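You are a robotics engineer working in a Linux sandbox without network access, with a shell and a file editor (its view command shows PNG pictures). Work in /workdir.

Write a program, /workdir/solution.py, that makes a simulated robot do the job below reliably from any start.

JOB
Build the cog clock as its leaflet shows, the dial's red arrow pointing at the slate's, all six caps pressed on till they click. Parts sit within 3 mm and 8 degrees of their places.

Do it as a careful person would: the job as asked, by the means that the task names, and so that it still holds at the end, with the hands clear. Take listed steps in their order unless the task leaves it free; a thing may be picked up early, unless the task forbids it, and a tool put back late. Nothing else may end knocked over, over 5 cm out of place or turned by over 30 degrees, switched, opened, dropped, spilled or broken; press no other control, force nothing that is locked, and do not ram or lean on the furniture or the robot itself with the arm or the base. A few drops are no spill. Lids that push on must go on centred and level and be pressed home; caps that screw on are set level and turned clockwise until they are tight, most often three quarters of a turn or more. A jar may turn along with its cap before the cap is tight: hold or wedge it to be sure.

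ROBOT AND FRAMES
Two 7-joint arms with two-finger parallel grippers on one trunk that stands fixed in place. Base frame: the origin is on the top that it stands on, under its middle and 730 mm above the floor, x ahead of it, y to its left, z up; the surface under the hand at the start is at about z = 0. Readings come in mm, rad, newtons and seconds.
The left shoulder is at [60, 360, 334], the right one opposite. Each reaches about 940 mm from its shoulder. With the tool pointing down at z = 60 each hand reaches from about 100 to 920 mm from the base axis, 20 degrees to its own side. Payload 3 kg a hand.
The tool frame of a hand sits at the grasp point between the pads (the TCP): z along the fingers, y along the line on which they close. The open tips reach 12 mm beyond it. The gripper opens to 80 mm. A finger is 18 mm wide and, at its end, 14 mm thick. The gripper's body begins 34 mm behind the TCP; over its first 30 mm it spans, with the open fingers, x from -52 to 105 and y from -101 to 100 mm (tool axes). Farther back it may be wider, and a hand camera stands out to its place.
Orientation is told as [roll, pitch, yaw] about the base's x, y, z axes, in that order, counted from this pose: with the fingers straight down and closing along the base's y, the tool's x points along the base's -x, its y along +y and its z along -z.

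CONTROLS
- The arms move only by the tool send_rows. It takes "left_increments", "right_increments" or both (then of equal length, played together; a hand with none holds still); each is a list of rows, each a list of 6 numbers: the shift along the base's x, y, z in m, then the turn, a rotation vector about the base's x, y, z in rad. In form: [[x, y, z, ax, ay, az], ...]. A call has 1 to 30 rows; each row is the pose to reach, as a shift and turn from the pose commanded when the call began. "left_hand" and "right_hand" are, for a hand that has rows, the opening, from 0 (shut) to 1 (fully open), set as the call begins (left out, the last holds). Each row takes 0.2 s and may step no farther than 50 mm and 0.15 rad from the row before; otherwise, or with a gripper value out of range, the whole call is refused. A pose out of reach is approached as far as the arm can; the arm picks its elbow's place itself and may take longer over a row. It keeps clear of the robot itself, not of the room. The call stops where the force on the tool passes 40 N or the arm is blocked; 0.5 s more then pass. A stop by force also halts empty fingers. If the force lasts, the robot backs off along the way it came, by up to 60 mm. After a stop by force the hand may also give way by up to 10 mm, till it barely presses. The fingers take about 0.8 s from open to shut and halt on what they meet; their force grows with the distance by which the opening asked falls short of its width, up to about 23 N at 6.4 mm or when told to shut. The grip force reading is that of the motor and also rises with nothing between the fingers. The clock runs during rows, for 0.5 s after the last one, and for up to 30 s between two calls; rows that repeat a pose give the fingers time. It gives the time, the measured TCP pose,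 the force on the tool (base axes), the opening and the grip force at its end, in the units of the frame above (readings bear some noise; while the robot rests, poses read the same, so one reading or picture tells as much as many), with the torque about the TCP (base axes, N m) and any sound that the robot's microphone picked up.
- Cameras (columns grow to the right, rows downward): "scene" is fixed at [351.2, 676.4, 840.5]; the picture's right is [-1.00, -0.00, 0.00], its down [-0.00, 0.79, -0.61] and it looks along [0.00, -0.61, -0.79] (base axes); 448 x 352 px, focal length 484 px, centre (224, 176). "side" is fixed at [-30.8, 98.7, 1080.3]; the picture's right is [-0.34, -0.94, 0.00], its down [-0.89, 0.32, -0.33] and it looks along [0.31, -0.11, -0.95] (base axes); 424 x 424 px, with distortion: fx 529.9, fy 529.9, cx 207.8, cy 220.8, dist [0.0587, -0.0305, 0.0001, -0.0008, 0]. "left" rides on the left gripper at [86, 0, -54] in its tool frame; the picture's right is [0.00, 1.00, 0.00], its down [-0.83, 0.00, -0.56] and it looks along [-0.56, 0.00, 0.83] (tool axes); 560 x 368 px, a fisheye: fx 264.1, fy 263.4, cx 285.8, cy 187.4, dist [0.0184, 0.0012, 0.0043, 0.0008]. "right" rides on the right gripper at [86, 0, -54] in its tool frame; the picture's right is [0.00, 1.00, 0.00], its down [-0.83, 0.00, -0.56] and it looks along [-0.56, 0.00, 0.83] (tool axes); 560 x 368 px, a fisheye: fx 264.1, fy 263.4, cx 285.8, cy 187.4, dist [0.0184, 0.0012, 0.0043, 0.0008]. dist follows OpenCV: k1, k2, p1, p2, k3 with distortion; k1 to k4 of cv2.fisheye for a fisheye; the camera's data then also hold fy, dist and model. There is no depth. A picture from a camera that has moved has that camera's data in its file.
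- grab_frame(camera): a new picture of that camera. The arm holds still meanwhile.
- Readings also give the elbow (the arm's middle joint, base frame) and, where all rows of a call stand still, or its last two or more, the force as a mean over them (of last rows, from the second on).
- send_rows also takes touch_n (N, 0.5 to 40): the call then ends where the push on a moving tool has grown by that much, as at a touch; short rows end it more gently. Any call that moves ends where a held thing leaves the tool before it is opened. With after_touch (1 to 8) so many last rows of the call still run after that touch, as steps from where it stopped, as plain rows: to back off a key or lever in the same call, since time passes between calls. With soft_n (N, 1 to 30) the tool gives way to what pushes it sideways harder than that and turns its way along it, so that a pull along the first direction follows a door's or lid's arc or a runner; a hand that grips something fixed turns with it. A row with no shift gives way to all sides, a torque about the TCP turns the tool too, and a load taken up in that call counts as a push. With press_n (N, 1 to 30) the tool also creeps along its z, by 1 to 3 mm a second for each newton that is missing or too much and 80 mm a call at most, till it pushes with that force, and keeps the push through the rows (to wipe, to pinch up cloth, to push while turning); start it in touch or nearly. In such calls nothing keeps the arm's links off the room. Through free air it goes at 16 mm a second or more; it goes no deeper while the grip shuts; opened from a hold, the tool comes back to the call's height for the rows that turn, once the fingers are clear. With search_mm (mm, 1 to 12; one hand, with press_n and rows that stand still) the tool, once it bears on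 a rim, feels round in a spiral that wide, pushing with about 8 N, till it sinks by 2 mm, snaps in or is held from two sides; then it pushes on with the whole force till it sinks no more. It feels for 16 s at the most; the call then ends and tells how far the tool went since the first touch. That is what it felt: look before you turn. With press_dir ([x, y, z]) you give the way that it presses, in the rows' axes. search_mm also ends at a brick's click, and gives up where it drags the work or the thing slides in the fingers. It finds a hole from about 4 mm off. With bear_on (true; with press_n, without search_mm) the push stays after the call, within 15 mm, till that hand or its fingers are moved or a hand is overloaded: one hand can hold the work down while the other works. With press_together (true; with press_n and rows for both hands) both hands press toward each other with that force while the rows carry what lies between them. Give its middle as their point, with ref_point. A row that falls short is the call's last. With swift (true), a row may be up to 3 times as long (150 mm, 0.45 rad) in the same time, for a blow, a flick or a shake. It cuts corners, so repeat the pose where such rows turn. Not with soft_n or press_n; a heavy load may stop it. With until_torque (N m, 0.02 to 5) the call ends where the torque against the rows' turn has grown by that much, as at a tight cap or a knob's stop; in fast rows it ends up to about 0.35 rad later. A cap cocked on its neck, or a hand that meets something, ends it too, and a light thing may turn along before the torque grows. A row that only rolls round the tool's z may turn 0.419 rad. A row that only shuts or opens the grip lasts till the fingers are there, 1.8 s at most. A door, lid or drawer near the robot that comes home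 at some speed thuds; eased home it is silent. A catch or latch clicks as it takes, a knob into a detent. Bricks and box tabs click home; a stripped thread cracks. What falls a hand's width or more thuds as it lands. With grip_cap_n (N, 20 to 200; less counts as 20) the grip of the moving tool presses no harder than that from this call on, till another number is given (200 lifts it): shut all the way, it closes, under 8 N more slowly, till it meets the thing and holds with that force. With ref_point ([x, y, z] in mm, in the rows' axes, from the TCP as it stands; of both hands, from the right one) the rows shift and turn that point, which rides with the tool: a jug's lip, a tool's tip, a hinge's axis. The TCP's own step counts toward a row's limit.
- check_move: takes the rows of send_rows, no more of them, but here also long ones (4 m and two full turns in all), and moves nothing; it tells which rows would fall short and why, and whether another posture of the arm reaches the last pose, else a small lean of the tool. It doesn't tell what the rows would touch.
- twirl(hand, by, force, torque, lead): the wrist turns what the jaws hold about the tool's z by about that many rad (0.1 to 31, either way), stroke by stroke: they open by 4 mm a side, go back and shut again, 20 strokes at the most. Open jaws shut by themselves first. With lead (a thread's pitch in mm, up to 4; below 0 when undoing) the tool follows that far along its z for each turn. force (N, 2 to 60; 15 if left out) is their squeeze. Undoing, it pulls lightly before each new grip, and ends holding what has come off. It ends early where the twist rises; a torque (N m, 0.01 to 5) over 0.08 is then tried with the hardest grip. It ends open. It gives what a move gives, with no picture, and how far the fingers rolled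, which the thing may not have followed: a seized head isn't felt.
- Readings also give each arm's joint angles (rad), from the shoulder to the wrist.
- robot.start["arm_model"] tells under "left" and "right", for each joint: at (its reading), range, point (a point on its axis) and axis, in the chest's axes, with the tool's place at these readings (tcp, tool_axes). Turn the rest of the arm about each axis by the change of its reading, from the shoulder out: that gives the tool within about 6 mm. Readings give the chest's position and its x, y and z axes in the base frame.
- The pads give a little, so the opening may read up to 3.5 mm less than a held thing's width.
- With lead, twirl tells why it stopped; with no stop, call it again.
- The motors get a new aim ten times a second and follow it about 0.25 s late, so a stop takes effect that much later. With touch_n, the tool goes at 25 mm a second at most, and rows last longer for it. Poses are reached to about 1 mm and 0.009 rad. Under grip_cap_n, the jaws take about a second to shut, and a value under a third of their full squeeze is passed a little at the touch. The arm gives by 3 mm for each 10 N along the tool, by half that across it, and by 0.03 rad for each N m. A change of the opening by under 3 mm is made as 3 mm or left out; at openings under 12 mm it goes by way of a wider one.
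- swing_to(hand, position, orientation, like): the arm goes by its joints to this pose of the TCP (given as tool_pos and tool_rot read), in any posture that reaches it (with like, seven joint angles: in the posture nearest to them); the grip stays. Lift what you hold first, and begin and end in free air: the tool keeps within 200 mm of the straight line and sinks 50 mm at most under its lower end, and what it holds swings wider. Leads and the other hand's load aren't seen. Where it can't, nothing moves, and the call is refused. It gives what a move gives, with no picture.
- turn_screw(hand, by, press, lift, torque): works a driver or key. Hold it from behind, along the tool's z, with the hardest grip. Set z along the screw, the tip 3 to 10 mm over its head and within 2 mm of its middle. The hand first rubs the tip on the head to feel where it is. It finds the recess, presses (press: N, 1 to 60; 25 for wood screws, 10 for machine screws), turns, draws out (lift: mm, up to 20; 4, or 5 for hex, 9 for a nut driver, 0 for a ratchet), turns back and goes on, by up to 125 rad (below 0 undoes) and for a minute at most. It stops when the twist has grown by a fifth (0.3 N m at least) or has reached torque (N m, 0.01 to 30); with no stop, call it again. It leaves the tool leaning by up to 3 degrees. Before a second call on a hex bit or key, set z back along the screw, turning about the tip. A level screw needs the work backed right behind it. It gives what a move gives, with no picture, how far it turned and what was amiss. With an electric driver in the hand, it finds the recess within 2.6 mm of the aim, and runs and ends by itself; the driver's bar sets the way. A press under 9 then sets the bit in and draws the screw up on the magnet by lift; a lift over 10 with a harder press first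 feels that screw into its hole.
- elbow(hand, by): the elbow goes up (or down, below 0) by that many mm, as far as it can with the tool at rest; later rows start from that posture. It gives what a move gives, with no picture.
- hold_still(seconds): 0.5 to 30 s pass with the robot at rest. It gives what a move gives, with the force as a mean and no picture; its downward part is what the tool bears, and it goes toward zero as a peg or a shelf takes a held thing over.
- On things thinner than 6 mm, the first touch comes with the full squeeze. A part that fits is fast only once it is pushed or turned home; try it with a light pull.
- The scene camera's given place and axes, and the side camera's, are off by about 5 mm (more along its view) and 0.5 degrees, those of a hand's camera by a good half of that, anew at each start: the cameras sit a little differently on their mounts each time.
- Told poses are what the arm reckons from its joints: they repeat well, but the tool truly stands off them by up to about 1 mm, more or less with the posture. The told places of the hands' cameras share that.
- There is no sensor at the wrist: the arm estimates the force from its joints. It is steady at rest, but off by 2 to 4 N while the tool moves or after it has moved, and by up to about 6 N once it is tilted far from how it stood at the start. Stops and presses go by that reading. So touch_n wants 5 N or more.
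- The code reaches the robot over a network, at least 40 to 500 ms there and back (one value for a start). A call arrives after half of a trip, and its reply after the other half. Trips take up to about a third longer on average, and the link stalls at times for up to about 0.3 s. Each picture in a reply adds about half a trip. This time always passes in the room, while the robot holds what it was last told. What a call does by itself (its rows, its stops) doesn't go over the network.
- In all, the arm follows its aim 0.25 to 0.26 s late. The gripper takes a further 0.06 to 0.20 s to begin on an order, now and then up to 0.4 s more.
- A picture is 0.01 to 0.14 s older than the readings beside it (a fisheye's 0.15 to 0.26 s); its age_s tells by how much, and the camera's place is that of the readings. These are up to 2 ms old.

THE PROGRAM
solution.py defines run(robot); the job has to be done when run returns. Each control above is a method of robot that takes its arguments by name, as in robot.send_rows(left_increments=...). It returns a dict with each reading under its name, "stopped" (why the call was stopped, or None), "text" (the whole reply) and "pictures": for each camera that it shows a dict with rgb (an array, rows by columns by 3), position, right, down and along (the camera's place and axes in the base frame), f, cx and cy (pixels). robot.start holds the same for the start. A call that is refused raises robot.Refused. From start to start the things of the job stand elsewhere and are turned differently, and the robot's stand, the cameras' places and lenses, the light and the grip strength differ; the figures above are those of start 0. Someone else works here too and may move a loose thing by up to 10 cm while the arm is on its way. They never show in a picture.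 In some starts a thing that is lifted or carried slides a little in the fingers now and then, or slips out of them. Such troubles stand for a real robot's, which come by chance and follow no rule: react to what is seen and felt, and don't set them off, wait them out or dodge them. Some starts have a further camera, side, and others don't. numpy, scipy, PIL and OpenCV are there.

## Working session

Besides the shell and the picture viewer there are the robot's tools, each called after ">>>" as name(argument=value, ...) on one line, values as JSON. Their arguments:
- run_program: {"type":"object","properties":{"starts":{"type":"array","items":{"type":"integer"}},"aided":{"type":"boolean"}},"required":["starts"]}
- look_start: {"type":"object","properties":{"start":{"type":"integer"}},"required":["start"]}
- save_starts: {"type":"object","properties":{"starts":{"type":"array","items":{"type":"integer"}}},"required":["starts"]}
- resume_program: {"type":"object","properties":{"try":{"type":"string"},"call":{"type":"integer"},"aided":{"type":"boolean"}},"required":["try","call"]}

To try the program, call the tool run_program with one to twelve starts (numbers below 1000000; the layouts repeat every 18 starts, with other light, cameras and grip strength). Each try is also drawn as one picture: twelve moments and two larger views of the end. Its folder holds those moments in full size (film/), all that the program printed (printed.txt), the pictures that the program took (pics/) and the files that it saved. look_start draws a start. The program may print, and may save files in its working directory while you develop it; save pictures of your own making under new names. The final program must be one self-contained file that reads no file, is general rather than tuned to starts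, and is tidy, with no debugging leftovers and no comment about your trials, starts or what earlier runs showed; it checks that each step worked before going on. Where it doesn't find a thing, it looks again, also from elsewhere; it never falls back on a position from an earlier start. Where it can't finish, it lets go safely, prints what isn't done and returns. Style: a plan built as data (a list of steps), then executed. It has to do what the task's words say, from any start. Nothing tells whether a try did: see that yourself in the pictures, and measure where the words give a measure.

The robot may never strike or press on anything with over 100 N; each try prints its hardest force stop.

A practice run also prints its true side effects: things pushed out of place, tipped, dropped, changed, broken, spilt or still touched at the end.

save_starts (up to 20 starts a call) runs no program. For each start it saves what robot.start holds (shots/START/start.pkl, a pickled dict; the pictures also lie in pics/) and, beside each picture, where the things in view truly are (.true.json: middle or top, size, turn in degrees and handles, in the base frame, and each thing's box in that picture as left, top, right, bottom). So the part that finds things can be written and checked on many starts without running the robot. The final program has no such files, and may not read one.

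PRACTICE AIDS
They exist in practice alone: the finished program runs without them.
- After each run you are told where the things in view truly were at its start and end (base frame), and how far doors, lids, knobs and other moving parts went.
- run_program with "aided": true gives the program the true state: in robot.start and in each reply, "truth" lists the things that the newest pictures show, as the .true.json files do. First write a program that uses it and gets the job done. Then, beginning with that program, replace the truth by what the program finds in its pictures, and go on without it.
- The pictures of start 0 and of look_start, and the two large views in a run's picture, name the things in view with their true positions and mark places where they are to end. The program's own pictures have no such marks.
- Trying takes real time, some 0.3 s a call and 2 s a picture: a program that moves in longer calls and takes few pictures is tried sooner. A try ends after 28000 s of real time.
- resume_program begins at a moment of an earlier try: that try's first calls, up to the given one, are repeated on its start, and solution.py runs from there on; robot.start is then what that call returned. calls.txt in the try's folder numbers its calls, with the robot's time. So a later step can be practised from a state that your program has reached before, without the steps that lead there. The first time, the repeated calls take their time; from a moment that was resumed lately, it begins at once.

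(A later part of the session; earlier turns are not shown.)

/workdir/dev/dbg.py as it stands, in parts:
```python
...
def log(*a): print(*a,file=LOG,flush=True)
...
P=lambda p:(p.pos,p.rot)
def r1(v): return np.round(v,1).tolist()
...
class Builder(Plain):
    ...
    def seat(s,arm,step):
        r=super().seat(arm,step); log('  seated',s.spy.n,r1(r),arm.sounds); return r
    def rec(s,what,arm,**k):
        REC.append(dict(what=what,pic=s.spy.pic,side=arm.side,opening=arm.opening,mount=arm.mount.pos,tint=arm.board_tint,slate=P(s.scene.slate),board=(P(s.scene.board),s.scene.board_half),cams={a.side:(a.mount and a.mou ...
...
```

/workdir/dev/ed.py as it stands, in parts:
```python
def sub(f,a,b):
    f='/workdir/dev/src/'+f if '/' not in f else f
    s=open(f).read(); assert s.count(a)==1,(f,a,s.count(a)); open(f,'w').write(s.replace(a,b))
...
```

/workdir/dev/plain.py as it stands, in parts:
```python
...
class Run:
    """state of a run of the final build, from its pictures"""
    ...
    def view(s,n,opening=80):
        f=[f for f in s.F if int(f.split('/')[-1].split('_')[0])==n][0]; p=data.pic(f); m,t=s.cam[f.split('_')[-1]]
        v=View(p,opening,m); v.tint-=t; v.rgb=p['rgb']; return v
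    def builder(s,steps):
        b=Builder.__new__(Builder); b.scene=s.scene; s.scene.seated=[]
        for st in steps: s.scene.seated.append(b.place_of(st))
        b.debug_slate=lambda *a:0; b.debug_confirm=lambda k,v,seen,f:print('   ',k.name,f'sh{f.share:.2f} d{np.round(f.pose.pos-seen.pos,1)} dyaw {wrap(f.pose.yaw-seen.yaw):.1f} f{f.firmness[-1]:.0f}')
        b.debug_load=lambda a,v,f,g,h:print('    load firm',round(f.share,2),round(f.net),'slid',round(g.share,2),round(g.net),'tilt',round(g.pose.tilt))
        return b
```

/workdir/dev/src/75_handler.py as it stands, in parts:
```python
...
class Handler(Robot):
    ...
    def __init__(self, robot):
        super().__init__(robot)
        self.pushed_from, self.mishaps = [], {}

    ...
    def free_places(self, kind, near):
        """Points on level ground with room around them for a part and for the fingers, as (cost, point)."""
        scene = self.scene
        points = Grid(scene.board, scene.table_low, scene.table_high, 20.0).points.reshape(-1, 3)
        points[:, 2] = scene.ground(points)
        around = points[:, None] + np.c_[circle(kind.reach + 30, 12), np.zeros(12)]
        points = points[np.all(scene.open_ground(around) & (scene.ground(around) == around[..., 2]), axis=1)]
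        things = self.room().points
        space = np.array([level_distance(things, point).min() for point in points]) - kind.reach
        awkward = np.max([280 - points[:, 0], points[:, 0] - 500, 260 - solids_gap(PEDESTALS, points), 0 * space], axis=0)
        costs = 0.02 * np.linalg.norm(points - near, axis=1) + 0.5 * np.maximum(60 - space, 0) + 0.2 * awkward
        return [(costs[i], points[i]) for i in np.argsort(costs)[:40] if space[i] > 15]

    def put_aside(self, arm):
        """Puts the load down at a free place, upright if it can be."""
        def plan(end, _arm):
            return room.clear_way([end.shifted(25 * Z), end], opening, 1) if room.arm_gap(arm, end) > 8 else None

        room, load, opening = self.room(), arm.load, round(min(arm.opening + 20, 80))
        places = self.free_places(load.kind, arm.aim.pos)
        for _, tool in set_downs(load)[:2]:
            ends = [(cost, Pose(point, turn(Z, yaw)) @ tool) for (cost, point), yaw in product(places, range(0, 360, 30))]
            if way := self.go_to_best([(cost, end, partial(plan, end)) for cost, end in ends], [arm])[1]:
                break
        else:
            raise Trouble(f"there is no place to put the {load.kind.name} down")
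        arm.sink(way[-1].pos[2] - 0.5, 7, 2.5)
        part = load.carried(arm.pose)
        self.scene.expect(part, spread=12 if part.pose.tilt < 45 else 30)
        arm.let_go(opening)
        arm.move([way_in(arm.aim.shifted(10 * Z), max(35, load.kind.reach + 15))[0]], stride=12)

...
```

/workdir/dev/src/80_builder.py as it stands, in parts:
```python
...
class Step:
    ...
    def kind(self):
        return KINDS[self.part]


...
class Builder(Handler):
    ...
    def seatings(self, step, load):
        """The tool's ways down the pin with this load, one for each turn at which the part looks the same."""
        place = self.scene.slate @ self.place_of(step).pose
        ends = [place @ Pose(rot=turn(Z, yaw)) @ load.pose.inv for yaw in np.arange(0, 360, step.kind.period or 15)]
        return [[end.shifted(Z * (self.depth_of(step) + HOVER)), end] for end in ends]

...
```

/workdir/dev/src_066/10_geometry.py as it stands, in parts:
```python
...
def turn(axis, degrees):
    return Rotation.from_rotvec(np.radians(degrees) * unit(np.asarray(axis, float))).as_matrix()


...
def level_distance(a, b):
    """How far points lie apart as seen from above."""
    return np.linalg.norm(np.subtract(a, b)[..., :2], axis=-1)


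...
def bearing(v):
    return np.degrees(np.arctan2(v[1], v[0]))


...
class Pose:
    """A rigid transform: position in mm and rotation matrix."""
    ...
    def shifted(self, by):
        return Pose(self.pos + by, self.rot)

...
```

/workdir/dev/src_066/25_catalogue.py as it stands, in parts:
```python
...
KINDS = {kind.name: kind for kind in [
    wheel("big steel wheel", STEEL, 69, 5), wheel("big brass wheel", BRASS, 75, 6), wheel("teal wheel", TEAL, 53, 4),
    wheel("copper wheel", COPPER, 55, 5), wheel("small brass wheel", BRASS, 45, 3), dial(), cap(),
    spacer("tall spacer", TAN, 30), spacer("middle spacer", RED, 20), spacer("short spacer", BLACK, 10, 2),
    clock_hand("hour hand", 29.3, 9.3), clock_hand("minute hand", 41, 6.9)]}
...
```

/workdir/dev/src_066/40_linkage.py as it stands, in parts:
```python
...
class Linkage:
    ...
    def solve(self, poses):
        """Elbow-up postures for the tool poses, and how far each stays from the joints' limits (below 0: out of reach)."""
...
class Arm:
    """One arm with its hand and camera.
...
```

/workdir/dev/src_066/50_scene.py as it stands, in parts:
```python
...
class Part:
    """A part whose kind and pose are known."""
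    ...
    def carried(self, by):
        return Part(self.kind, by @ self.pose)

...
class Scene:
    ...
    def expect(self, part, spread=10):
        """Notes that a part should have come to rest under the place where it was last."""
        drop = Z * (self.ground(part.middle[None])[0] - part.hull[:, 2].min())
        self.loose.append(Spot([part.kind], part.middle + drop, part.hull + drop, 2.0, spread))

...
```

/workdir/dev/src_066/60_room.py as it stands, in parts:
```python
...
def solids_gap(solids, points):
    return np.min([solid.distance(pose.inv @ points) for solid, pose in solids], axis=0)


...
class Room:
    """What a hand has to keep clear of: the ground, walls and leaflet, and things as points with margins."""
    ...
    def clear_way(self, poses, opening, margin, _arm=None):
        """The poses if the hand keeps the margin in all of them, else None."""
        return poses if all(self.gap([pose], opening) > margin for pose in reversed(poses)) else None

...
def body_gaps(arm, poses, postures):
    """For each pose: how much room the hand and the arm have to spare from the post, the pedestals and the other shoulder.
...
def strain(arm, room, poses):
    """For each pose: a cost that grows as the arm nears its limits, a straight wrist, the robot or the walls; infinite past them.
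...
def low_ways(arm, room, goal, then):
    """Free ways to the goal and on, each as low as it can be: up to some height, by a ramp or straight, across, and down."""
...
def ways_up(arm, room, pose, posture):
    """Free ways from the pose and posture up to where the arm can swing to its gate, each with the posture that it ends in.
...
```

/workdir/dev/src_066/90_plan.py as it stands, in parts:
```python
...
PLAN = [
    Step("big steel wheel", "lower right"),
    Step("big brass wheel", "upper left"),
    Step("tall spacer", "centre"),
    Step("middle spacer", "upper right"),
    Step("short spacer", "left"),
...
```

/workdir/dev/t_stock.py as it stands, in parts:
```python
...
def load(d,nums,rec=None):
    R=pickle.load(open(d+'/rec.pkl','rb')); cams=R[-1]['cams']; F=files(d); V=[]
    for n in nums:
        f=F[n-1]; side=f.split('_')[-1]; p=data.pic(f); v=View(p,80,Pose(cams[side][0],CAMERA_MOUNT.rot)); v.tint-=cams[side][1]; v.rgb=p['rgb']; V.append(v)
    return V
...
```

```bash
cd /workdir; python - <<'EOF'
import glob,re
d='runs/066_start1485'
F=sorted(int(f.split('/')[-1].split('_')[0]) for f in glob.glob(d+'/pics/*.png') if '/000_' not in f)
L=[l.split() for l in open(d+'/calls.txt')]
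G=[i for i,l in enumerate(L) if l[3]=='grab_frame']
print(len(F),len(G))
m=dict(zip(F,G))
for a,b in((2254,2279),(2295,2312)):
    print(a,b,' '.join(f'{l[0]}:{l[1]}:{l[3][:5]}' for l in L[m[a]:m[b]+1]))
EOF
```

```text
274 274
2254 2279 2160:3031.8:grab_ 2161:3032.1:check 2162:3033.2:send_ 2163:3035.8:send_ 2164:3037.5:send_ 2165:3039.0:send_ 2166:3070.3:send_ 2167:3074.0:check 2168:3075.9:send_ 2169:3080.5:swing 2170:3080.7:check 2171:3082.4:send_ 2172:3084.0:send_ 2173:3087.2:send_ 2174:3088.7:send_ 2175:3090.5:send_ 2176:3091.0:check 2177:3092.8:send_ 2178:3094.1:swing 2179:3094.3:check 2180:3096.1:send_ 2181:3097.8:send_ 2182:3099.5:send_ 2183:3099.7:grab_
2295 2312 2199:3126.5:grab_ 2200:3126.8:check 2201:3127.9:send_ 2202:3130.4:send_ 2203:3132.1:send_ 2204:3133.7:send_ 2205:3134.2:check 2206:3135.3:send_ 2207:3136.9:send_ 2208:3138.2:send_ 2209:3138.7:check 2210:3140.0:send_ 2211:3143.8:swing 2212:3144.0:check 2213:3145.8:send_ 2214:3147.3:send_ 2215:3149.4:send_ 2216:3149.7:grab_
```

```bash
cd /workdir; ls shots | tr '\n' ' '; cat > dev/t_a.py <<'EOF'
from plain import *
import time
R=Run('066_start1485'); sc=R.scene
sc.slate=Pose([317,1,24],turn(Z,-90))
b=R.builder(PLAN[:17]); k=KINDS['cap']
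class Rb: start=pickle.load(open('/workdir/shots/9/start.pkl','rb'))
arm=Arm(Rb,'right'); v=R.view(2254,27)
g=v.tool.shifted(30*v.tool.axis); print(g.pos, v.tool.rot.round(2))
part=Part(k,Pose(g.pos*[1,1,0]+[0,0,12])); 
arm.load=part.carried(g.inv); print(arm.load.middle); arm.opening=16
arm.aim=arm.pose=g.shifted(25*Z); arm.posture=arm.linkage.solve([arm.aim])[0][0]; print(arm.posture.round(2))
room=Room(sc); step=PLAN[17]
W=b.seatings(step,arm.load); c=strain(arm,room,[w[-1] for w in W])
for ci,w in zip(c,W):
    t=time.time()
    if np.isfinite(ci): print(round(ci),round(bearing(-w[0].rot[:,0])),bool(room.clear_way(w,27,1.5)),bool(room.clear_way(w,27,0)),strain(arm,room,[*w,w[-1].shifted(25*Z)]).round(), body_gaps(arm,w,arm.linkage.solve(w)[0]).round(),next(low_ways(arm,room,w[0],w[1:]),None) is not None, next(ways_up(arm,room,w[0],arm.linkage.solve([w[0]])[0][0]),None) is not None,round(time.time()-t,1))
print(next(ways_up(arm,room,arm.aim,arm.posture),None) is not None)
EOF
cd dev; python t_a.py
```

```text
0 1 10 11 12 13 14 15 16 17 2 3 4 5 6 7 8 9 [ 385.98157559 -289.5533243    28.39253317] [[-0.95 -0.23 -0.2 ]
 [-0.23  0.97 -0.05]
 [ 0.21  0.   -0.98]]
[-2.13978440e+00 -5.02885109e-03  1.01698834e+01]
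[ 0.21  0.16 -0.    2.78 -0.01  0.41 -0.01]
12 -76 True True [10. 12. 11.] [89. 94.] True True 0.2
7 -61 True True [5. 7. 4.] [ 95. 100.] True True 0.2
3 -46 True True [1. 3. 0.] [101. 106.] True True 0.2
0 -31 True True [0. 0. 0.] [107. 112.] True True 0.2
0 -16 True True [0. 0. 0.] [111. 115.] True True 0.2
0 -1 True True [0. 0. 0.] [114. 113.] True True 0.2
0 14 True True [0. 0. 0.] [116. 110.] True True 0.2
0 29 True True [0. 0. 0.] [116. 108.] True True 0.2
0 44 True True [0. 0. 0.] [115. 107.] True True 0.2
0 59 True True [0. 0. 0.] [112. 106.] True True 0.2
0 74 True True [0. 0. 0.] [106. 106.] True True 0.2
0 89 True True [0. 0. 0.] [100. 102.] True True 0.2
0 104 True True [0. 0. 0.] [93. 97.] True True 0.2
0 119 True True [0. 0. 0.] [88. 92.] True True 0.2
0 134 True True [0. 0. 0.] [85. 89.] True True 0.2
1 149 True True [0. 1. 0.] [83. 84.] True True 0.3
5 164 True True [3. 5. 2.] [83. 79.] True True 0.2
10 179 True True [ 7. 10.  6.] [84. 75.] True True 0.2
14 -166 True True [12. 14. 11.] [85. 71.] True True 0.2
15 -151 True True [15. 15. 15.] [84. 68.] True True 0.2
15 -136 True True [15. 15. 15.] [81. 69.] True True 0.3
15 -121 True True [15. 15. 15.] [78. 77.] True True 0.6
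True
```

```bash
cd /workdir/dev && cat > e1.py <<'EOF'
from ed import *
sub('75_handler.py','''        self.pushed_from, self.mishaps = [], {}''','''        self.pushed_from, self.put_at, self.mishaps = [], [], {}''')
sub('75_handler.py','''        """Points on level ground with room around them for a part and for the fingers, as (cost, point)."""
        scene = self.scene
''','''        """Points on level ground with room for a part and for the fingers, as (cost, point). Those used lately cost more."""
        scene, room = self.scene, self.room()
''')
sub('75_handler.py','''        things = self.room().points
        space = np.array([level_distance(things, point).min() for point in points]) - kind.reach
''','''        space = np.array([level_distance(room.points, point).min() for point in points]) - kind.reach
''')
sub('75_handler.py','''        costs = 0.02 * np.linalg.norm(points - near, axis=1) + 0.5 * np.maximum(60 - space, 0) + 0.2 * awkward
''','''        walled, used = 200 - solids_gap(room.solids, points), sum(level_distance(points, at) < 80 for at in self.put_at[-3:])
        costs = (0.02 * np.linalg.norm(points - near, axis=1) + 0.5 * np.maximum(60 - space, 0) + 0.2 * awkward
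                 + 0.04 * np.maximum(walled, 0) + 3 * used)
''')
sub('75_handler.py','''        part = load.carried(arm.pose)
        self.scene.expect(part, spread=12''','''        part = load.carried(arm.pose)
        self.put_at.append(part.middle)
        self.scene.expect(part, spread=12''')
EOF
python e1.py && rm e1.py
python - <<'EOF'
s=open('/workdir/dev/dbg.py').read()
s=s.replace('''        r=super().seat(arm,step); log(''','''        try: r=super().seat(arm,step)
        except Trouble as e:
            if 'brought' in str(e): s.dump(arm)
            raise
        log(''')
s=s.replace('''    def rec(s,what,arm,**k):''','''    def dump(s,arm):
        log('  DUMP',s.spy.n,r1(arm.posture),r1(arm.aim.pos),[(r1(t.middle),t.weight) for t in s.scene.loose])
        s.rec('dump',arm,posture=arm.posture,aim=P(arm.aim),loose=[([k.name for k in t.kinds],t.middle,t.hull,t.weight) for t in s.scene.loose])
    def rec(s,what,arm,**k):''')
open('/workdir/dev/dbg.py','w').write(s)
EOF
cd ..; python dev/build.py dev/dbg.py; cd dev; cat > t_a.py <<'EOF'
from plain import *
R=Run('066_start1485'); sc=R.scene
sc.slate=Pose([317,1,24],turn(Z,-90))
b=R.builder(PLAN[:17]); k=KINDS['cap']; room=Room(sc)
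for near in ([317,1,150],[462,-490,60]):
  b.put_at=[]
  for i in range(5):
    c,p=b.free_places(k,np.array(near))[0]; print((round(c,1),p.round().tolist(),round(float(solids_gap(room.solids,p)))),end=' '); b.put_at.append(p); near=p
  print()
EOF
python t_a.py
```

```text
(np.float64(7.9), [363.0, 189.0, 12.0], 122) (np.float64(5.2), [384.0, 449.0, 0.0], 229) (np.float64(1.6), [464.0, 449.0, 0.0], 224) (np.float64(1.6), [464.0, 529.0, 0.0], 224) (np.float64(2.0), [364.0, 529.0, 0.0], 309) 
(np.float64(3.8), [462.0, -451.0, 0.0], 140) (np.float64(4.8), [382.0, -471.0, 0.0], 120) (np.float64(6.2), [382.0, -471.0, 0.0], 120) (np.float64(7.0), [462.0, -451.0, 0.0], 140) (np.float64(5.4), [462.0, -451.0, 0.0], 140) 
```

```bash
cd /workdir/dev && sed -i 's/+ 0.04 \* np.maximum(walled, 0) + 3 \* used)/+ 0.04 * np.maximum(walled, 0) + 6 * used)/' src/75_handler.py && cd .. && python dev/build.py dev/dbg.py && cd dev && python t_a.py
```

```text
(np.float64(7.9), [363.0, 189.0, 12.0], 122) (np.float64(5.2), [384.0, 449.0, 0.0], 229) (np.float64(1.6), [464.0, 449.0, 0.0], 224) (np.float64(1.6), [464.0, 529.0, 0.0], 224) (np.float64(2.0), [364.0, 529.0, 0.0], 309) 
(np.float64(3.8), [462.0, -451.0, 0.0], 140) (np.float64(4.8), [382.0, -471.0, 0.0], 120) (np.float64(7.3), [442.0, -531.0, 0.0], 60) (np.float64(8.8), [382.0, -291.0, 12.0], 105) (np.float64(4.8), [362.0, -211.0, 12.0], 122) 
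```

>>> run_program(starts=[1485,1428,1466,1371,1352,1503,1538,1536], aided=true)

```text
start 1485: the program ran to its end; ended at 2852 s after 2011 calls; force stops 0; side effects: none; picture: runs/067_start1485/film.png
truly, at the start (base frame, mm): slate plaque middle [315.0, 0.0, 52.0], turned -90.0 degrees; big brass wheel middle [330.0, 300.0, 18.0], turned -123.0 degrees; copper wheel middle [402.0, 171.0, 18.0], turned -103.0 degrees; short spacer middle [153.0, 156.0, 17.0], turned -19.0 degrees; big steel wheel middle [457.0, -331.0, 18.0], turned -93.0 degrees; teal wheel middle [427.0, -235.0, 18.0], turned -17.0 degrees; short spacer middle [158.0, 200.0, 17.0], turned -78.0 degrees; small brass wheel middle [315.0, 190.0, 18.0], turned -90.0 degrees; middle spacer middle [131.0, 248.0, 10.0], turned -68.0 degrees; tall spacer middle [103.0, 168.0, 15.0], turned 104.0 degrees; clock dial middle [259.0, -278.0, 18.0], turned 155.0 degrees; hour hand middle [112.0, 46.0, 5.0], turned -128.0 degrees; minute hand middle [173.0, -52.0, 17.0], turned -167.0 degrees; pearl cap middle [63.0, 159.0, 6.0], turned -140.0 degrees; pearl cap middle [187.0, -144.0, 18.0], turned 114.0 degrees; pearl cap middle [-29.0, 111.0, 6.0], turned -106.0 degrees
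truly, at the end (base frame, mm): slate plaque middle [317.0, 2.0, 52.0], turned -90.0 degrees; big brass wheel middle [347.0, 67.0, 30.0], turned -90.0 degrees; copper wheel middle [293.0, 78.0, 40.0], turned -160.0 degrees; short spacer middle [293.0, 79.0, 29.0], turned -160.0 degrees; big steel wheel middle [283.0, -59.0, 30.0], turned -90.0 degrees; teal wheel middle [335.0, -75.0, 40.0], turned -90.0 degrees; short spacer middle [335.0, -75.0, 29.0], turned -77.0 degrees; small brass wheel middle [369.0, -47.0, 50.0], turned -90.0 degrees; middle spacer middle [369.0, -47.0, 34.0], turned -137.0 degrees; tall spacer middle [317.0, 3.0, 39.0], turned 104.0 degrees; clock dial middle [317.0, 3.0, 60.0], turned -89.0 degrees; hour hand middle [323.0, 12.0, 71.0], turned -33.0 degrees; minute hand middle [326.0, -11.0, 79.0], turned -149.0 degrees; pearl cap middle [293.0, 78.0, 52.0], turned -170.0 degrees; pearl cap middle [283.0, -60.0, 42.0], turned 73.0 degrees; pearl cap middle [334.0, -76.0, 52.0], turned -102.0 degrees
short spacer: the short spacer has jammed or tipped on its pin
cap: the fingers met something on their way to the cap
cap: the fingers met something on their way to the cap
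cap: the fingers met something on their way to the cap
cap: the cap does not show where it was
dial: the dial slipped out of the fingers
hour hand: the fingers met something on their way to the hour hand
hour hand: the fingers met something on their way to the hour hand
hour hand: the hour hand slipped out of the fingers
hour hand: the hour hand can't be brought to its pin as it is held
hour hand: the hour hand slipped out of the fingers
The clock is built.

start 1428: the program ran to its end; ended at 1989 s after 1540 calls; force stops 0; side effects: none; picture: runs/067_start1428/film.png
truly, at the start (base frame, mm): slate plaque middle [412.0, -117.0, 52.0], turned 1.0 degrees; big brass wheel middle [532.0, 219.0, 15.0], turned 61.0 degrees; copper wheel middle [370.0, 199.0, 18.0], turned 90.0 degrees; short spacer middle [208.0, 203.0, 17.0], turned 22.0 degrees; big steel wheel middle [522.0, -458.0, 18.0], turned -172.0 degrees; teal wheel middle [435.0, -327.0, 18.0], turned 56.0 degrees; short spacer middle [245.0, 206.0, 17.0], turned -75.0 degrees; small brass wheel middle [378.0, 127.0, 18.0], turned -129.0 degrees; middle spacer middle [159.0, 203.0, 10.0], turned -124.0 degrees; tall spacer middle [297.0, 216.0, 27.0], turned -49.0 degrees; clock dial middle [332.0, -411.0, 18.0], turned 82.0 degrees; hour hand middle [189.0, -242.0, 17.0], turned 147.0 degrees; minute hand middle [213.0, -149.0, 17.0], turned 66.0 degrees; pearl cap middle [147.0, 121.0, 6.0], turned 64.0 degrees; pearl cap middle [58.0, -203.0, 6.0], turned -124.0 degrees; pearl cap middle [181.0, 85.0, 6.0], turned -101.0 degrees
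truly, at the end (base frame, mm): slate plaque middle [415.0, -118.0, 52.0], turned 1.0 degrees; big brass wheel middle [350.0, -88.0, 30.0], turned 61.0 degrees; copper wheel middle [339.0, -143.0, 40.0], turned 73.0 degrees; short spacer middle [492.0, -100.0, 29.0], turned 67.0 degrees; big steel wheel middle [478.0, -151.0, 30.0], turned 146.0 degrees; teal wheel middle [493.0, -100.0, 40.0], turned -90.0 degrees; short spacer middle [340.0, -143.0, 29.0], turned -166.0 degrees; small brass wheel middle [465.0, -65.0, 50.0], turned 2.0 degrees; middle spacer middle [465.0, -65.0, 34.0], turned -102.0 degrees; tall spacer middle [415.0, -118.0, 39.0], turned -47.0 degrees; clock dial middle [415.0, -118.0, 60.0], turned -4.0 degrees; hour hand middle [406.0, -112.0, 71.0], turned 55.0 degrees; minute hand middle [429.0, -115.0, 78.0], turned -66.0 degrees; pearl cap middle [477.0, -151.0, 42.0], turned -29.0 degrees; pearl cap middle [339.0, -143.0, 52.0], turned -159.0 degrees; pearl cap middle [181.0, 85.0, 6.0], turned -101.0 degrees
big steel wheel: the big steel wheel has slid too far in the fingers
minute hand: the minute hand does not sit right
minute hand: the minute hand does not show where it was
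Stopping: no minute hand is to be found.
Not done: the minute hand on the centre pin.
Not done: the cap on the centre pin.

start 1466: the program ran to its end; ended at 2028 s after 1374 calls; force stops 1, the hardest at 40 N; side effects: none; picture: runs/067_start1466/film.png
truly, at the start (base frame, mm): slate plaque middle [371.0, 19.0, 52.0], turned -88.0 degrees; big brass wheel middle [423.0, 360.0, 18.0], turned 165.0 degrees; copper wheel middle [380.0, 231.0, 18.0], turned -61.0 degrees; short spacer middle [166.0, 447.0, 5.0], turned 161.0 degrees; big steel wheel middle [385.0, -294.0, 18.0], turned 96.0 degrees; teal wheel middle [499.0, -206.0, 6.0], turned 81.0 degrees; short spacer middle [159.0, 272.0, 17.0], turned -40.0 degrees; small brass wheel middle [302.0, 254.0, 18.0], turned -106.0 degrees; middle spacer middle [161.0, 173.0, 22.0], turned -88.0 degrees; tall spacer middle [91.0, 203.0, 15.0], turned -8.0 degrees; clock dial middle [285.0, -242.0, 18.0], turned -90.0 degrees; hour hand middle [33.0, -218.0, 5.0], turned 47.0 degrees; minute hand middle [181.0, 72.0, 17.0], turned 127.0 degrees; pearl cap middle [37.0, 198.0, 6.0], turned 49.0 degrees; pearl cap middle [173.0, -56.0, 18.0], turned 117.0 degrees; pearl cap middle [5.0, 236.0, 6.0], turned 105.0 degrees
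truly, at the end (base frame, mm): slate plaque middle [368.0, 17.0, 52.0], turned -88.0 degrees; big brass wheel middle [395.0, 82.0, 30.0], turned 151.0 degrees; copper wheel middle [341.0, 92.0, 40.0], turned -159.0 degrees; short spacer middle [388.0, -61.0, 29.0], turned 93.0 degrees; big steel wheel middle [336.0, -46.0, 30.0], turned -16.0 degrees; teal wheel middle [388.0, -60.0, 40.0], turned 92.0 degrees; short spacer middle [341.0, 92.0, 29.0], turned -85.0 degrees; small brass wheel middle [422.0, -31.0, 50.0], turned -87.0 degrees; middle spacer middle [422.0, -31.0, 34.0], turned -70.0 degrees; tall spacer middle [368.0, 17.0, 39.0], turned -3.0 degrees; clock dial middle [368.0, 17.0, 60.0], turned -88.0 degrees; hour hand middle [373.0, 26.0, 71.0], turned -31.0 degrees; minute hand middle [377.0, 3.0, 80.0], turned -147.0 degrees; pearl cap middle [388.0, -60.0, 52.0], turned 41.0 degrees; pearl cap middle [337.0, -46.0, 42.0], turned 44.0 degrees; pearl cap middle [422.0, -31.0, 62.0], turned 118.0 degrees
short spacer: the short spacer has jammed or tipped on its pin
copper wheel: the copper wheel has jammed or tipped on its pin
cap: the cap does not show where it was
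minute hand: the minute hand has jammed or tipped on its pin
The clock is built.

start 1371: the program ran to its end; ended at 1729 s after 1032 calls; force stops 0; side effects: none; picture: runs/067_start1371/film.png
truly, at the start (base frame, mm): slate plaque middle [365.0, 0.0, 52.0], turned -90.0 degrees; big brass wheel middle [515.0, 280.0, 18.0], turned 162.0 degrees; copper wheel middle [362.0, 295.0, 18.0], turned -66.0 degrees; short spacer middle [218.0, 334.0, 17.0], turned 16.0 degrees; big steel wheel middle [511.0, -363.0, 18.0], turned -135.0 degrees; teal wheel middle [385.0, -180.0, 18.0], turned 108.0 degrees; short spacer middle [131.0, 146.0, 5.0], turned 149.0 degrees; small brass wheel middle [389.0, 175.0, 18.0], turned 67.0 degrees; middle spacer middle [305.0, 397.0, 10.0], turned 113.0 degrees; tall spacer middle [177.0, 349.0, 15.0], turned -161.0 degrees; clock dial middle [327.0, -335.0, 18.0], turned -95.0 degrees; hour hand middle [230.0, -52.0, 17.0], turned 41.0 degrees; minute hand middle [110.0, -151.0, 5.0], turned -53.0 degrees; pearl cap middle [237.0, 165.0, 18.0], turned -90.0 degrees; pearl cap middle [209.0, -200.0, 18.0], turned 5.0 degrees; pearl cap middle [253.0, 202.0, 18.0], turned 15.0 degrees
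truly, at the end (base frame, mm): slate plaque middle [365.0, -4.0, 52.0], turned -90.0 degrees; big brass wheel middle [396.0, 59.0, 30.0], turned 150.0 degrees; copper wheel middle [341.0, 71.0, 40.0], turned -91.0 degrees; short spacer middle [382.0, -83.0, 29.0], turned -57.0 degrees; big steel wheel middle [331.0, -66.0, 30.0], turned -162.0 degrees; teal wheel middle [382.0, -82.0, 40.0], turned 0.0 degrees; short spacer middle [341.0, 71.0, 29.0], turned -92.0 degrees; small brass wheel middle [417.0, -54.0, 50.0], turned -88.0 degrees; middle spacer middle [417.0, -54.0, 34.0], turned 115.0 degrees; tall spacer middle [365.0, -4.0, 39.0], turned -166.0 degrees; clock dial middle [365.0, -4.0, 60.0], turned -90.0 degrees; hour hand middle [372.0, 5.0, 71.0], turned -33.0 degrees; minute hand middle [374.0, -19.0, 79.0], turned -150.0 degrees; pearl cap middle [396.0, 60.0, 42.0], turned -61.0 degrees; pearl cap middle [331.0, -66.0, 42.0], turned 7.0 degrees; pearl cap middle [342.0, 72.0, 52.0], turned 2.0 degrees
small brass wheel: the small brass wheel has jammed or tipped on its pin
The clock is built.

start 1352: the program ran to its end; ended at 1435 s after 1028 calls; force stops 0; side effects: none; picture: runs/067_start1352/film.png
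truly, at the start (base frame, mm): slate plaque middle [391.0, -102.0, 52.0], turned 8.0 degrees; big brass wheel middle [514.0, 198.0, 18.0], turned -81.0 degrees; copper wheel middle [342.0, 214.0, 18.0], turned 164.0 degrees; short spacer middle [191.0, 145.0, 17.0], turned 132.0 degrees; big steel wheel middle [533.0, -403.0, 15.0], turned 64.0 degrees; teal wheel middle [486.0, -297.0, 18.0], turned 24.0 degrees; short spacer middle [272.0, 113.0, 17.0], turned -87.0 degrees; small brass wheel middle [381.0, 44.0, 18.0], turned -141.0 degrees; middle spacer middle [179.0, 218.0, 12.0], turned 153.0 degrees; tall spacer middle [282.0, 197.0, 27.0], turned 52.0 degrees; clock dial middle [328.0, -430.0, 18.0], turned -70.0 degrees; hour hand middle [199.0, -207.0, 17.0], turned 150.0 degrees; minute hand middle [223.0, -440.0, 17.0], turned 73.0 degrees; pearl cap middle [119.0, 34.0, 6.0], turned -37.0 degrees; pearl cap middle [151.0, -135.0, 6.0], turned -144.0 degrees; pearl cap middle [79.0, 59.0, 6.0], turned 95.0 degrees
truly, at the end (base frame, mm): slate plaque middle [391.0, -100.0, 52.0], turned 8.0 degrees; big brass wheel middle [323.0, -79.0, 30.0], turned -53.0 degrees; copper wheel middle [319.0, -134.0, 40.0], turned -135.0 degrees; short spacer middle [465.0, -72.0, 29.0], turned 170.0 degrees; big steel wheel middle [457.0, -124.0, 30.0], turned 80.0 degrees; teal wheel middle [465.0, -71.0, 40.0], turned 9.0 degrees; short spacer middle [319.0, -134.0, 29.0], turned -134.0 degrees; small brass wheel middle [433.0, -41.0, 50.0], turned -112.0 degrees; middle spacer middle [432.0, -41.0, 34.0], turned 150.0 degrees; tall spacer middle [391.0, -100.0, 39.0], turned 47.0 degrees; clock dial middle [391.0, -99.0, 60.0], turned 9.0 degrees; hour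 hand middle [381.0, -95.0, 71.0], turned 66.0 degrees; minute hand middle [404.0, -89.0, 80.0], turned -52.0 degrees; pearl cap middle [433.0, -41.0, 62.0], turned -29.0 degrees; pearl cap middle [319.0, -134.0, 52.0], turned -146.0 degrees; pearl cap middle [391.0, -100.0, 91.0], turned 103.0 degrees
The clock is built.

start 1503: the program ran to its end; ended at 4150 s after 2884 calls; force stops 0; side effects: none; picture: runs/067_start1503/film.png
truly, at the start (base frame, mm): slate plaque middle [315.0, 0.0, 52.0], turned -90.0 degrees; big brass wheel middle [330.0, 300.0, 18.0], turned -123.0 degrees; copper wheel middle [402.0, 171.0, 18.0], turned -103.0 degrees; short spacer middle [153.0, 156.0, 17.0], turned -19.0 degrees; big steel wheel middle [457.0, -331.0, 18.0], turned -93.0 degrees; teal wheel middle [427.0, -235.0, 18.0], turned -17.0 degrees; short spacer middle [158.0, 200.0, 17.0], turned -78.0 degrees; small brass wheel middle [315.0, 190.0, 18.0], turned -90.0 degrees; middle spacer middle [131.0, 248.0, 10.0], turned -68.0 degrees; tall spacer middle [103.0, 168.0, 15.0], turned 104.0 degrees; clock dial middle [259.0, -278.0, 18.0], turned 155.0 degrees; hour hand middle [112.0, 46.0, 5.0], turned -128.0 degrees; minute hand middle [173.0, -52.0, 17.0], turned -167.0 degrees; pearl cap middle [63.0, 159.0, 6.0], turned -140.0 degrees; pearl cap middle [187.0, -144.0, 18.0], turned 114.0 degrees; pearl cap middle [-29.0, 111.0, 6.0], turned -106.0 degrees
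truly, at the end (base frame, mm): slate plaque middle [313.0, -2.0, 52.0], turned -90.0 degrees; big brass wheel middle [344.0, 61.0, 30.0], turned -90.0 degrees; copper wheel middle [289.0, 74.0, 40.0], turned -162.0 degrees; short spacer middle [289.0, 73.0, 29.0], turned 111.0 degrees; big steel wheel middle [279.0, -64.0, 30.0], turned -22.0 degrees; teal wheel middle [329.0, -80.0, 40.0], turned -1.0 degrees; short spacer middle [329.0, -81.0, 29.0], turned -78.0 degrees; small brass wheel middle [364.0, -52.0, 50.0], turned -91.0 degrees; middle spacer middle [365.0, -52.0, 34.0], turned -93.0 degrees; tall spacer middle [313.0, -3.0, 39.0], turned 104.0 degrees; clock dial middle [313.0, -2.0, 60.0], turned -90.0 degrees; hour hand middle [319.0, 6.0, 71.0], turned -33.0 degrees; minute hand middle [322.0, -17.0, 80.0], turned -148.0 degrees; pearl cap middle [289.0, 74.0, 52.0], turned -125.0 degrees; pearl cap middle [279.0, -64.0, 42.0], turned 68.0 degrees; pearl cap middle [330.0, -80.0, 52.0], turned 125.0 degrees
cap: the fingers met something on their way to the cap
cap: the fingers met something on their way to the cap
cap: the fingers met something on their way to the cap
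cap: the fingers met something on their way to the cap
hour hand: the hour hand does not show where it was
minute hand: the minute hand has jammed or tipped on its pin
cap: the fingers met something on their way to the cap
cap: the fingers met something on their way to the cap
cap: the fingers met something on their way to the cap
cap: the fingers met something on their way to the cap
cap: the fingers met something on their way to the cap
cap: the fingers met something on their way to the cap
cap: the fingers met something on their way to the cap
cap: the cap does not show where it was
cap: the fingers met something on their way to the cap
cap: the fingers met something on their way to the cap
cap: the fingers met something on their way to the cap
cap: the fingers met something on their way to the cap
Stopping: the cap could not be put on the centre pin.
Not done: the cap on the centre pin.

start 1538: the program ran to its end; ended at 1614 s after 1235 calls; force stops 0; side effects: none; picture: runs/067_start1538/film.png
truly, at the start (base frame, mm): slate plaque middle [371.0, 19.0, 52.0], turned -88.0 degrees; big brass wheel middle [423.0, 360.0, 18.0], turned 165.0 degrees; copper wheel middle [380.0, 231.0, 18.0], turned -61.0 degrees; short spacer middle [166.0, 447.0, 5.0], turned 161.0 degrees; big steel wheel middle [385.0, -294.0, 18.0], turned 96.0 degrees; teal wheel middle [499.0, -206.0, 6.0], turned 81.0 degrees; short spacer middle [159.0, 272.0, 17.0], turned -40.0 degrees; small brass wheel middle [302.0, 254.0, 18.0], turned -106.0 degrees; middle spacer middle [161.0, 173.0, 22.0], turned -88.0 degrees; tall spacer middle [91.0, 203.0, 15.0], turned -8.0 degrees; clock dial middle [285.0, -242.0, 18.0], turned -90.0 degrees; hour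 hand middle [33.0, -218.0, 5.0], turned 47.0 degrees; minute hand middle [181.0, 72.0, 17.0], turned 127.0 degrees; pearl cap middle [37.0, 198.0, 6.0], turned 49.0 degrees; pearl cap middle [173.0, -56.0, 18.0], turned 117.0 degrees; pearl cap middle [5.0, 236.0, 6.0], turned 105.0 degrees
truly, at the end (base frame, mm): slate plaque middle [373.0, 20.0, 52.0], turned -88.0 degrees; big brass wheel middle [400.0, 86.0, 30.0], turned 153.0 degrees; copper wheel middle [346.0, 95.0, 40.0], turned -87.0 degrees; short spacer middle [393.0, -57.0, 29.0], turned 113.0 degrees; big steel wheel middle [341.0, -43.0, 30.0], turned -16.0 degrees; teal wheel middle [393.0, -57.0, 40.0], turned 92.0 degrees; short spacer middle [346.0, 96.0, 29.0], turned -87.0 degrees; small brass wheel middle [427.0, -27.0, 50.0], turned 33.0 degrees; middle spacer middle [426.0, -27.0, 34.0], turned -101.0 degrees; tall spacer middle [373.0, 20.0, 39.0], turned -3.0 degrees; clock dial middle [373.0, 20.0, 60.0], turned -87.0 degrees; hour hand middle [378.0, 29.0, 71.0], turned -31.0 degrees; minute hand middle [382.0, 6.0, 80.0], turned -147.0 degrees; pearl cap middle [393.0, -57.0, 52.0], turned -7.0 degrees; pearl cap middle [400.0, 85.0, 42.0], turned 122.0 degrees; pearl cap middle [373.0, 20.0, 92.0], turned 149.0 degrees
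small brass wheel: the small brass wheel has jammed or tipped on its pin
The clock is built.

start 1536: the program ran to its end; ended at 1453 s after 1115 calls; force stops 1, the hardest at 80 N; side effects: none; picture: runs/067_start1536/film.png
truly, at the start (base frame, mm): slate plaque middle [412.0, -117.0, 52.0], turned 1.0 degrees; big brass wheel middle [532.0, 219.0, 15.0], turned 61.0 degrees; copper wheel middle [370.0, 199.0, 18.0], turned 90.0 degrees; short spacer middle [208.0, 203.0, 17.0], turned 22.0 degrees; big steel wheel middle [522.0, -458.0, 18.0], turned -172.0 degrees; teal wheel middle [435.0, -327.0, 18.0], turned 56.0 degrees; short spacer middle [245.0, 206.0, 17.0], turned -75.0 degrees; small brass wheel middle [378.0, 127.0, 18.0], turned -129.0 degrees; middle spacer middle [159.0, 203.0, 10.0], turned -124.0 degrees; tall spacer middle [297.0, 216.0, 27.0], turned -49.0 degrees; clock dial middle [332.0, -411.0, 18.0], turned 82.0 degrees; hour hand middle [189.0, -242.0, 17.0], turned 147.0 degrees; minute hand middle [213.0, -149.0, 17.0], turned 66.0 degrees; pearl cap middle [147.0, 121.0, 6.0], turned 64.0 degrees; pearl cap middle [58.0, -203.0, 6.0], turned -124.0 degrees; pearl cap middle [181.0, 85.0, 6.0], turned -101.0 degrees
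truly, at the end (base frame, mm): slate plaque middle [415.0, -118.0, 52.0], turned 1.0 degrees; big brass wheel middle [351.0, -89.0, 30.0], turned 0.0 degrees; copper wheel middle [339.0, -142.0, 40.0], turned 73.0 degrees; short spacer middle [492.0, -100.0, 29.0], turned 9.0 degrees; big steel wheel middle [477.0, -152.0, 30.0], turned -143.0 degrees; teal wheel middle [493.0, -100.0, 40.0], turned 180.0 degrees; short spacer middle [339.0, -143.0, 29.0], turned -166.0 degrees; small brass wheel middle [464.0, -66.0, 50.0], turned 1.0 degrees; middle spacer middle [464.0, -66.0, 34.0], turned -104.0 degrees; tall spacer middle [414.0, -118.0, 39.0], turned -49.0 degrees; clock dial middle [415.0, -118.0, 60.0], turned 2.0 degrees; hour hand middle [405.0, -113.0, 71.0], turned 58.0 degrees; minute hand middle [429.0, -109.0, 80.0], turned -59.0 degrees; pearl cap middle [339.0, -143.0, 52.0], turned 63.0 degrees; pearl cap middle [350.0, -89.0, 42.0], turned -100.0 degrees; pearl cap middle [415.0, -118.0, 91.0], turned -101.0 degrees
small brass wheel: the small brass wheel slipped out of the fingers
small brass wheel: the small brass wheel slipped out of the fingers
cap: the fingers did not close squarely on the cap
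The clock is built.
```

```bash
cd /workdir; ls runs | tail -9; grep -n "force\|passed" runs/067_start1536/log.txt | grep -v touch | head; python dev/brief.py 067_start1536 | tail -60
```

```text
066_start1523
067_start1352
067_start1371
067_start1428
067_start1466
067_start1485
067_start1503
067_start1536
067_start1538
183:  # 859 send_rows {'left_hand': 0.0} [176.5, 157.3, 24.0] F [1.0, 0.9, -0.1] w 0.0 the force on the tool passed its limit at 80 N (the readings are from after the stop) 
== 067_start1536
[4 big steel wheel lower right]  stock 36 20 slate [412.7 -117.1 24.0] 0.8
 examine 50 p11 [524.9 -460.7 5.0] 10 -> (big steel wheel [523.5 -458.1 17.7] e[1.5 -0.1 -0.3] tilt 20/21 ey -0.3) 3s
  bottom 69 0.2
[73 big brass wheel upper left]  examine 92 p17 [531.5 217.4 5.0] 10 -> (big brass wheel [532.9 219.5 15.2] e[0.9 0.5 0.2] tilt 14/14 ey -1.5) 3s
  bottom 113 0.1
[117 tall spacer centre]   bottom 156 0.8
[160 middle spacer upper right]   bottom 205 0.2
[209 short spacer left]   load 277 p41 firm sh0.24 net-18 d[1.0 -0.0 0.0] r[-0.0 0.0] e[0.1 -0.7 -0.3] tilt 0/0 ey 0.0 | 3
  bottom 281 0.1
[285 short spacer right]   bottom 336 -0.3
  load 337 p48 firm sh0.27 net-6 d[-0.4 0.0 -0.0] r[0.0 0.0] e[1.9 -0.3 -0.3] tilt 0/0 ey 0.0 | -1
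[340 teal wheel right]   bottom 380 0.5
[384 copper wheel left]   bottom 428 0.3
[432 small brass wheel upper right]   # 460 send_rows {} [398.1 100.8 87.2] F [-0.3 -0.5 -0.9] w 0.0 the held thing left the tool
  TROUBLE the small brass wheel slipped out of the fingers
  # 493 send_rows {} [438.3 31.5 109.7] F [-0.9 0.2 -1.6] w 0.0 the held thing left the tool
  TROUBLE the small brass wheel slipped out of the fingers
  bottom 525 0.1
[529 cap lower right]   bottom 577 1.9
  seated 580 1.9
[593 cap upper left]  take 608 cap 96 None  0s
 take 623 cap 4320 (right 14.6 hub [-6.3 0.0 10.1] tilt 50 yaw 35 j [0.2 0.1 2.9]) p82 sh0.85 d[-0.1 0.4] 16s
 aside 629 [390.1 -293.4 18.0] tilt 0
  bottom 660 1.9
  seated 663 1.9
[673 cap left]   bottom 713 2.4
  seated 716 2.4
[735 cap right]   entry 782 False nudgebrink (0 0) [0.0 0.0] at [-2.2 -0.8] depth 1.7 left
  load 784 p100 firm sh0.41 net3 d[-1.2 -0.1 0.0] r[0.0 0.0] tilt 11 | SLID sh0.77 net30 d[-0.0 -0.1 -0.6] r[11.0 -0.0]
  entry 790 False nudgebrink (-1 0) [-1.1 -0.0] at [-1.5 -0.2] depth 0.7 left
  bottom 798 2.4
  seated 801 2.4
[811 cap upper right]  examine 830 p106 [503.6 -503.0 5.0] 10 -> None 1s
  ELBOW left 250 [177.3 156.8 19.7] [0.9 0.2 -0.1 2.9 -2.1 0.2 -0.1]
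  # 859 send_rows {left_hand: 0.0} [176.5 157.3 24.0] F [1.0 0.9 -0.1] w 0.0 the force on the tool passed its limit at 80 N (the readings are from after the stop)
  TROUBLE the fingers did not close squarely on the cap
  bottom 889 1.3
[900 dial centre]   ELBOW right 179 [331.2 -408.6 54.7] [-0.2 0.1 -0.2 2.9 -1.9 0.1 -0.7]
  entry 938 False nudgebrink (0 0) [-0.0 0.2] at [0.3 0.4] depth 1.4 right
  entry 944 False nudgebrink (-1 0) [-1.0 -0.1] at [-1.2 0.1] depth -0.2 right
  bottom 951 0.8
[955 hour hand centre]   bottom 984 -0.6
  load 985 p126 firm sh0.41 net6 d[0.1 0.1 0.0] r[0.0 -0.4] e[1.2 0.8 0.8] tilt 9/0 ey -0.1 | SLID sh0.44 net24 d[0.3 0.1 0.3] r[9.5 -0.3]
[988 minute hand centre]   entry 1011 False nudgebrink (0 0) [0.7 0.4] at [0.4 0.5] depth 1.2 left
  bottom 1019 -0.5
[1023 cap centre]  take 1038 cap 0 None  0s
 take 1048 cap 438 (left 14.8 hub [-8.2 -0.0 8.3] tilt 30 yaw -1 j [0.2 0.1 2.8]) p135 sh0.82 d[-0.2 -0.1] 8s
 aside 1053 [328.6 106.1 18.0] tilt 0
  bottom 1088 1.9
  seated 1091 1.9
END 1115 p141 t 1453 cpu 133
```

```bash
cd /workdir; python - <<'EOF'
import glob,re
for f in sorted(glob.glob('runs/067_*/log.txt')):
    L=open(f).read().split('\n'); step=''
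    for i,l in enumerate(L):
        if l.startswith('STEP'): step=' '.join(l.split()[2:-4])
        if l.startswith('  bottom'):
            m=re.search(r'tilt (\d+)(?:/([\d.]+))?',L[i+1]); est=float(m.group(1)); true=float(m.group(2) or -1); short=float(l.split()[2])
            if est>6 or true>6 or short>3: print(f[9:18],step,'short',short,L[i+1][7:170], '<<' if any('jammed' in x for x in L[i+1:i+4]) else '')
EOF
```

```text
start1352 cap upper right short 3.7 785 p102 firm sh0.52 net15 d[-0.1, -0.1, -0.0] r[0.0, 0.0] e[-0.4, 1.1, 1.1] tilt 0/0 ey 0.0 | -7 
start1371 small brass wheel upper right short 13.1 522 p72 firm sh0.21 net-46 d[0.6, 0.1, 0.1] r[-0.0, 0.0] e[0.4, -1.9, 0.7] tilt 30/27 ey 2.8 | SLID sh0.60 net52 d[-0.2, -0.0, -2.3] r[-29.9, 0.8] <<
start1428 cap left short 2.4 771 p108 firm sh0.54 net19 d[0.4, 0.0, -0.1] r[0.0, 0.0] e[1.3, -0.6, 0.8] tilt 1/7 ey 0.0 | -0 
start1428 minute hand centre short -0.4 1126 p153 firm sh0.07 net-99 d[-1.2, -0.4, -0.1] r[-0.0, 1.2] e[2.1, 5.7, 13.2] tilt 43/58 ey 8.8 | SLID sh0.09 net-53 d[1.2, 0.0, -1.3] r[43.0, -0.4] 
start1466 short spacer right short 17.1 412 p57 firm sh0.51 net17 d[-1.8, 0.1, -0.1] r[-0.0, -0.0] e[-5.3, 0.5, -3.2] tilt 0/8 ey 0.0 | -4 <<
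start1466 copper wheel left short 12.8 561 p74 firm sh0.11 net-99 d[-0.3, -0.1, -0.0] r[-0.0, -1.8] e[-2.2, 1.3, -2.0] tilt 29/27 ey 4.2 | SLID sh0.40 net6 d[-1.9, -0.0, -0.6] r[-29.5, -1.1] <<
start1466 minute hand centre short -0.6 1176 p143 firm sh0.27 net-31 d[-0.3, -0.2, 0.0] r[0.0, 0.3] e[-0.3, -0.1, 1.0] tilt 17/0 ey -0.1 | SLID sh0.32 net-18 d[1.9, -0.0, 4.5] r[17.2, 0.3] <<
start1485 short spacer left short 21.0 334 p43 firm sh0.38 net9 d[-0.9, 0.0, -0.0] r[-0.0, -0.0] e[-0.3, 2.7, -0.4] tilt 0/9 ey 0.0 | 5 <<
start1503 minute hand centre short 9.4 1729 p187 firm sh0.16 net-53 d[-0.7, 0.1, -0.0] r[-0.0, -0.6] e[-3.4, -0.2, -1.1] tilt 23/26 ey -1.3 | SLID sh0.24 net-37 d[-2.7, 0.0, -1.1] r[-22.9, 1.0] <<
start1536 hour hand centre short -0.6 985 p126 firm sh0.41 net6 d[0.1, 0.1, 0.0] r[0.0, -0.4] e[1.2, 0.8, 0.8] tilt 9/0 ey -0.1 | SLID sh0.44 net24 d[0.3, 0.1, 0.3] r[9.5, -0.3] 
start1538 small brass wheel upper right short 12.3 618 p86 firm sh0.38 net1 d[0.1, 0.1, 0.0] r[0.1, 1.5] e[1.5, 0.4, -0.0] tilt 10/10 ey 1.5 | SLID sh0.67 net68 d[0.1, 0.2, 0.4] r[10.4, -1.1] <<
```

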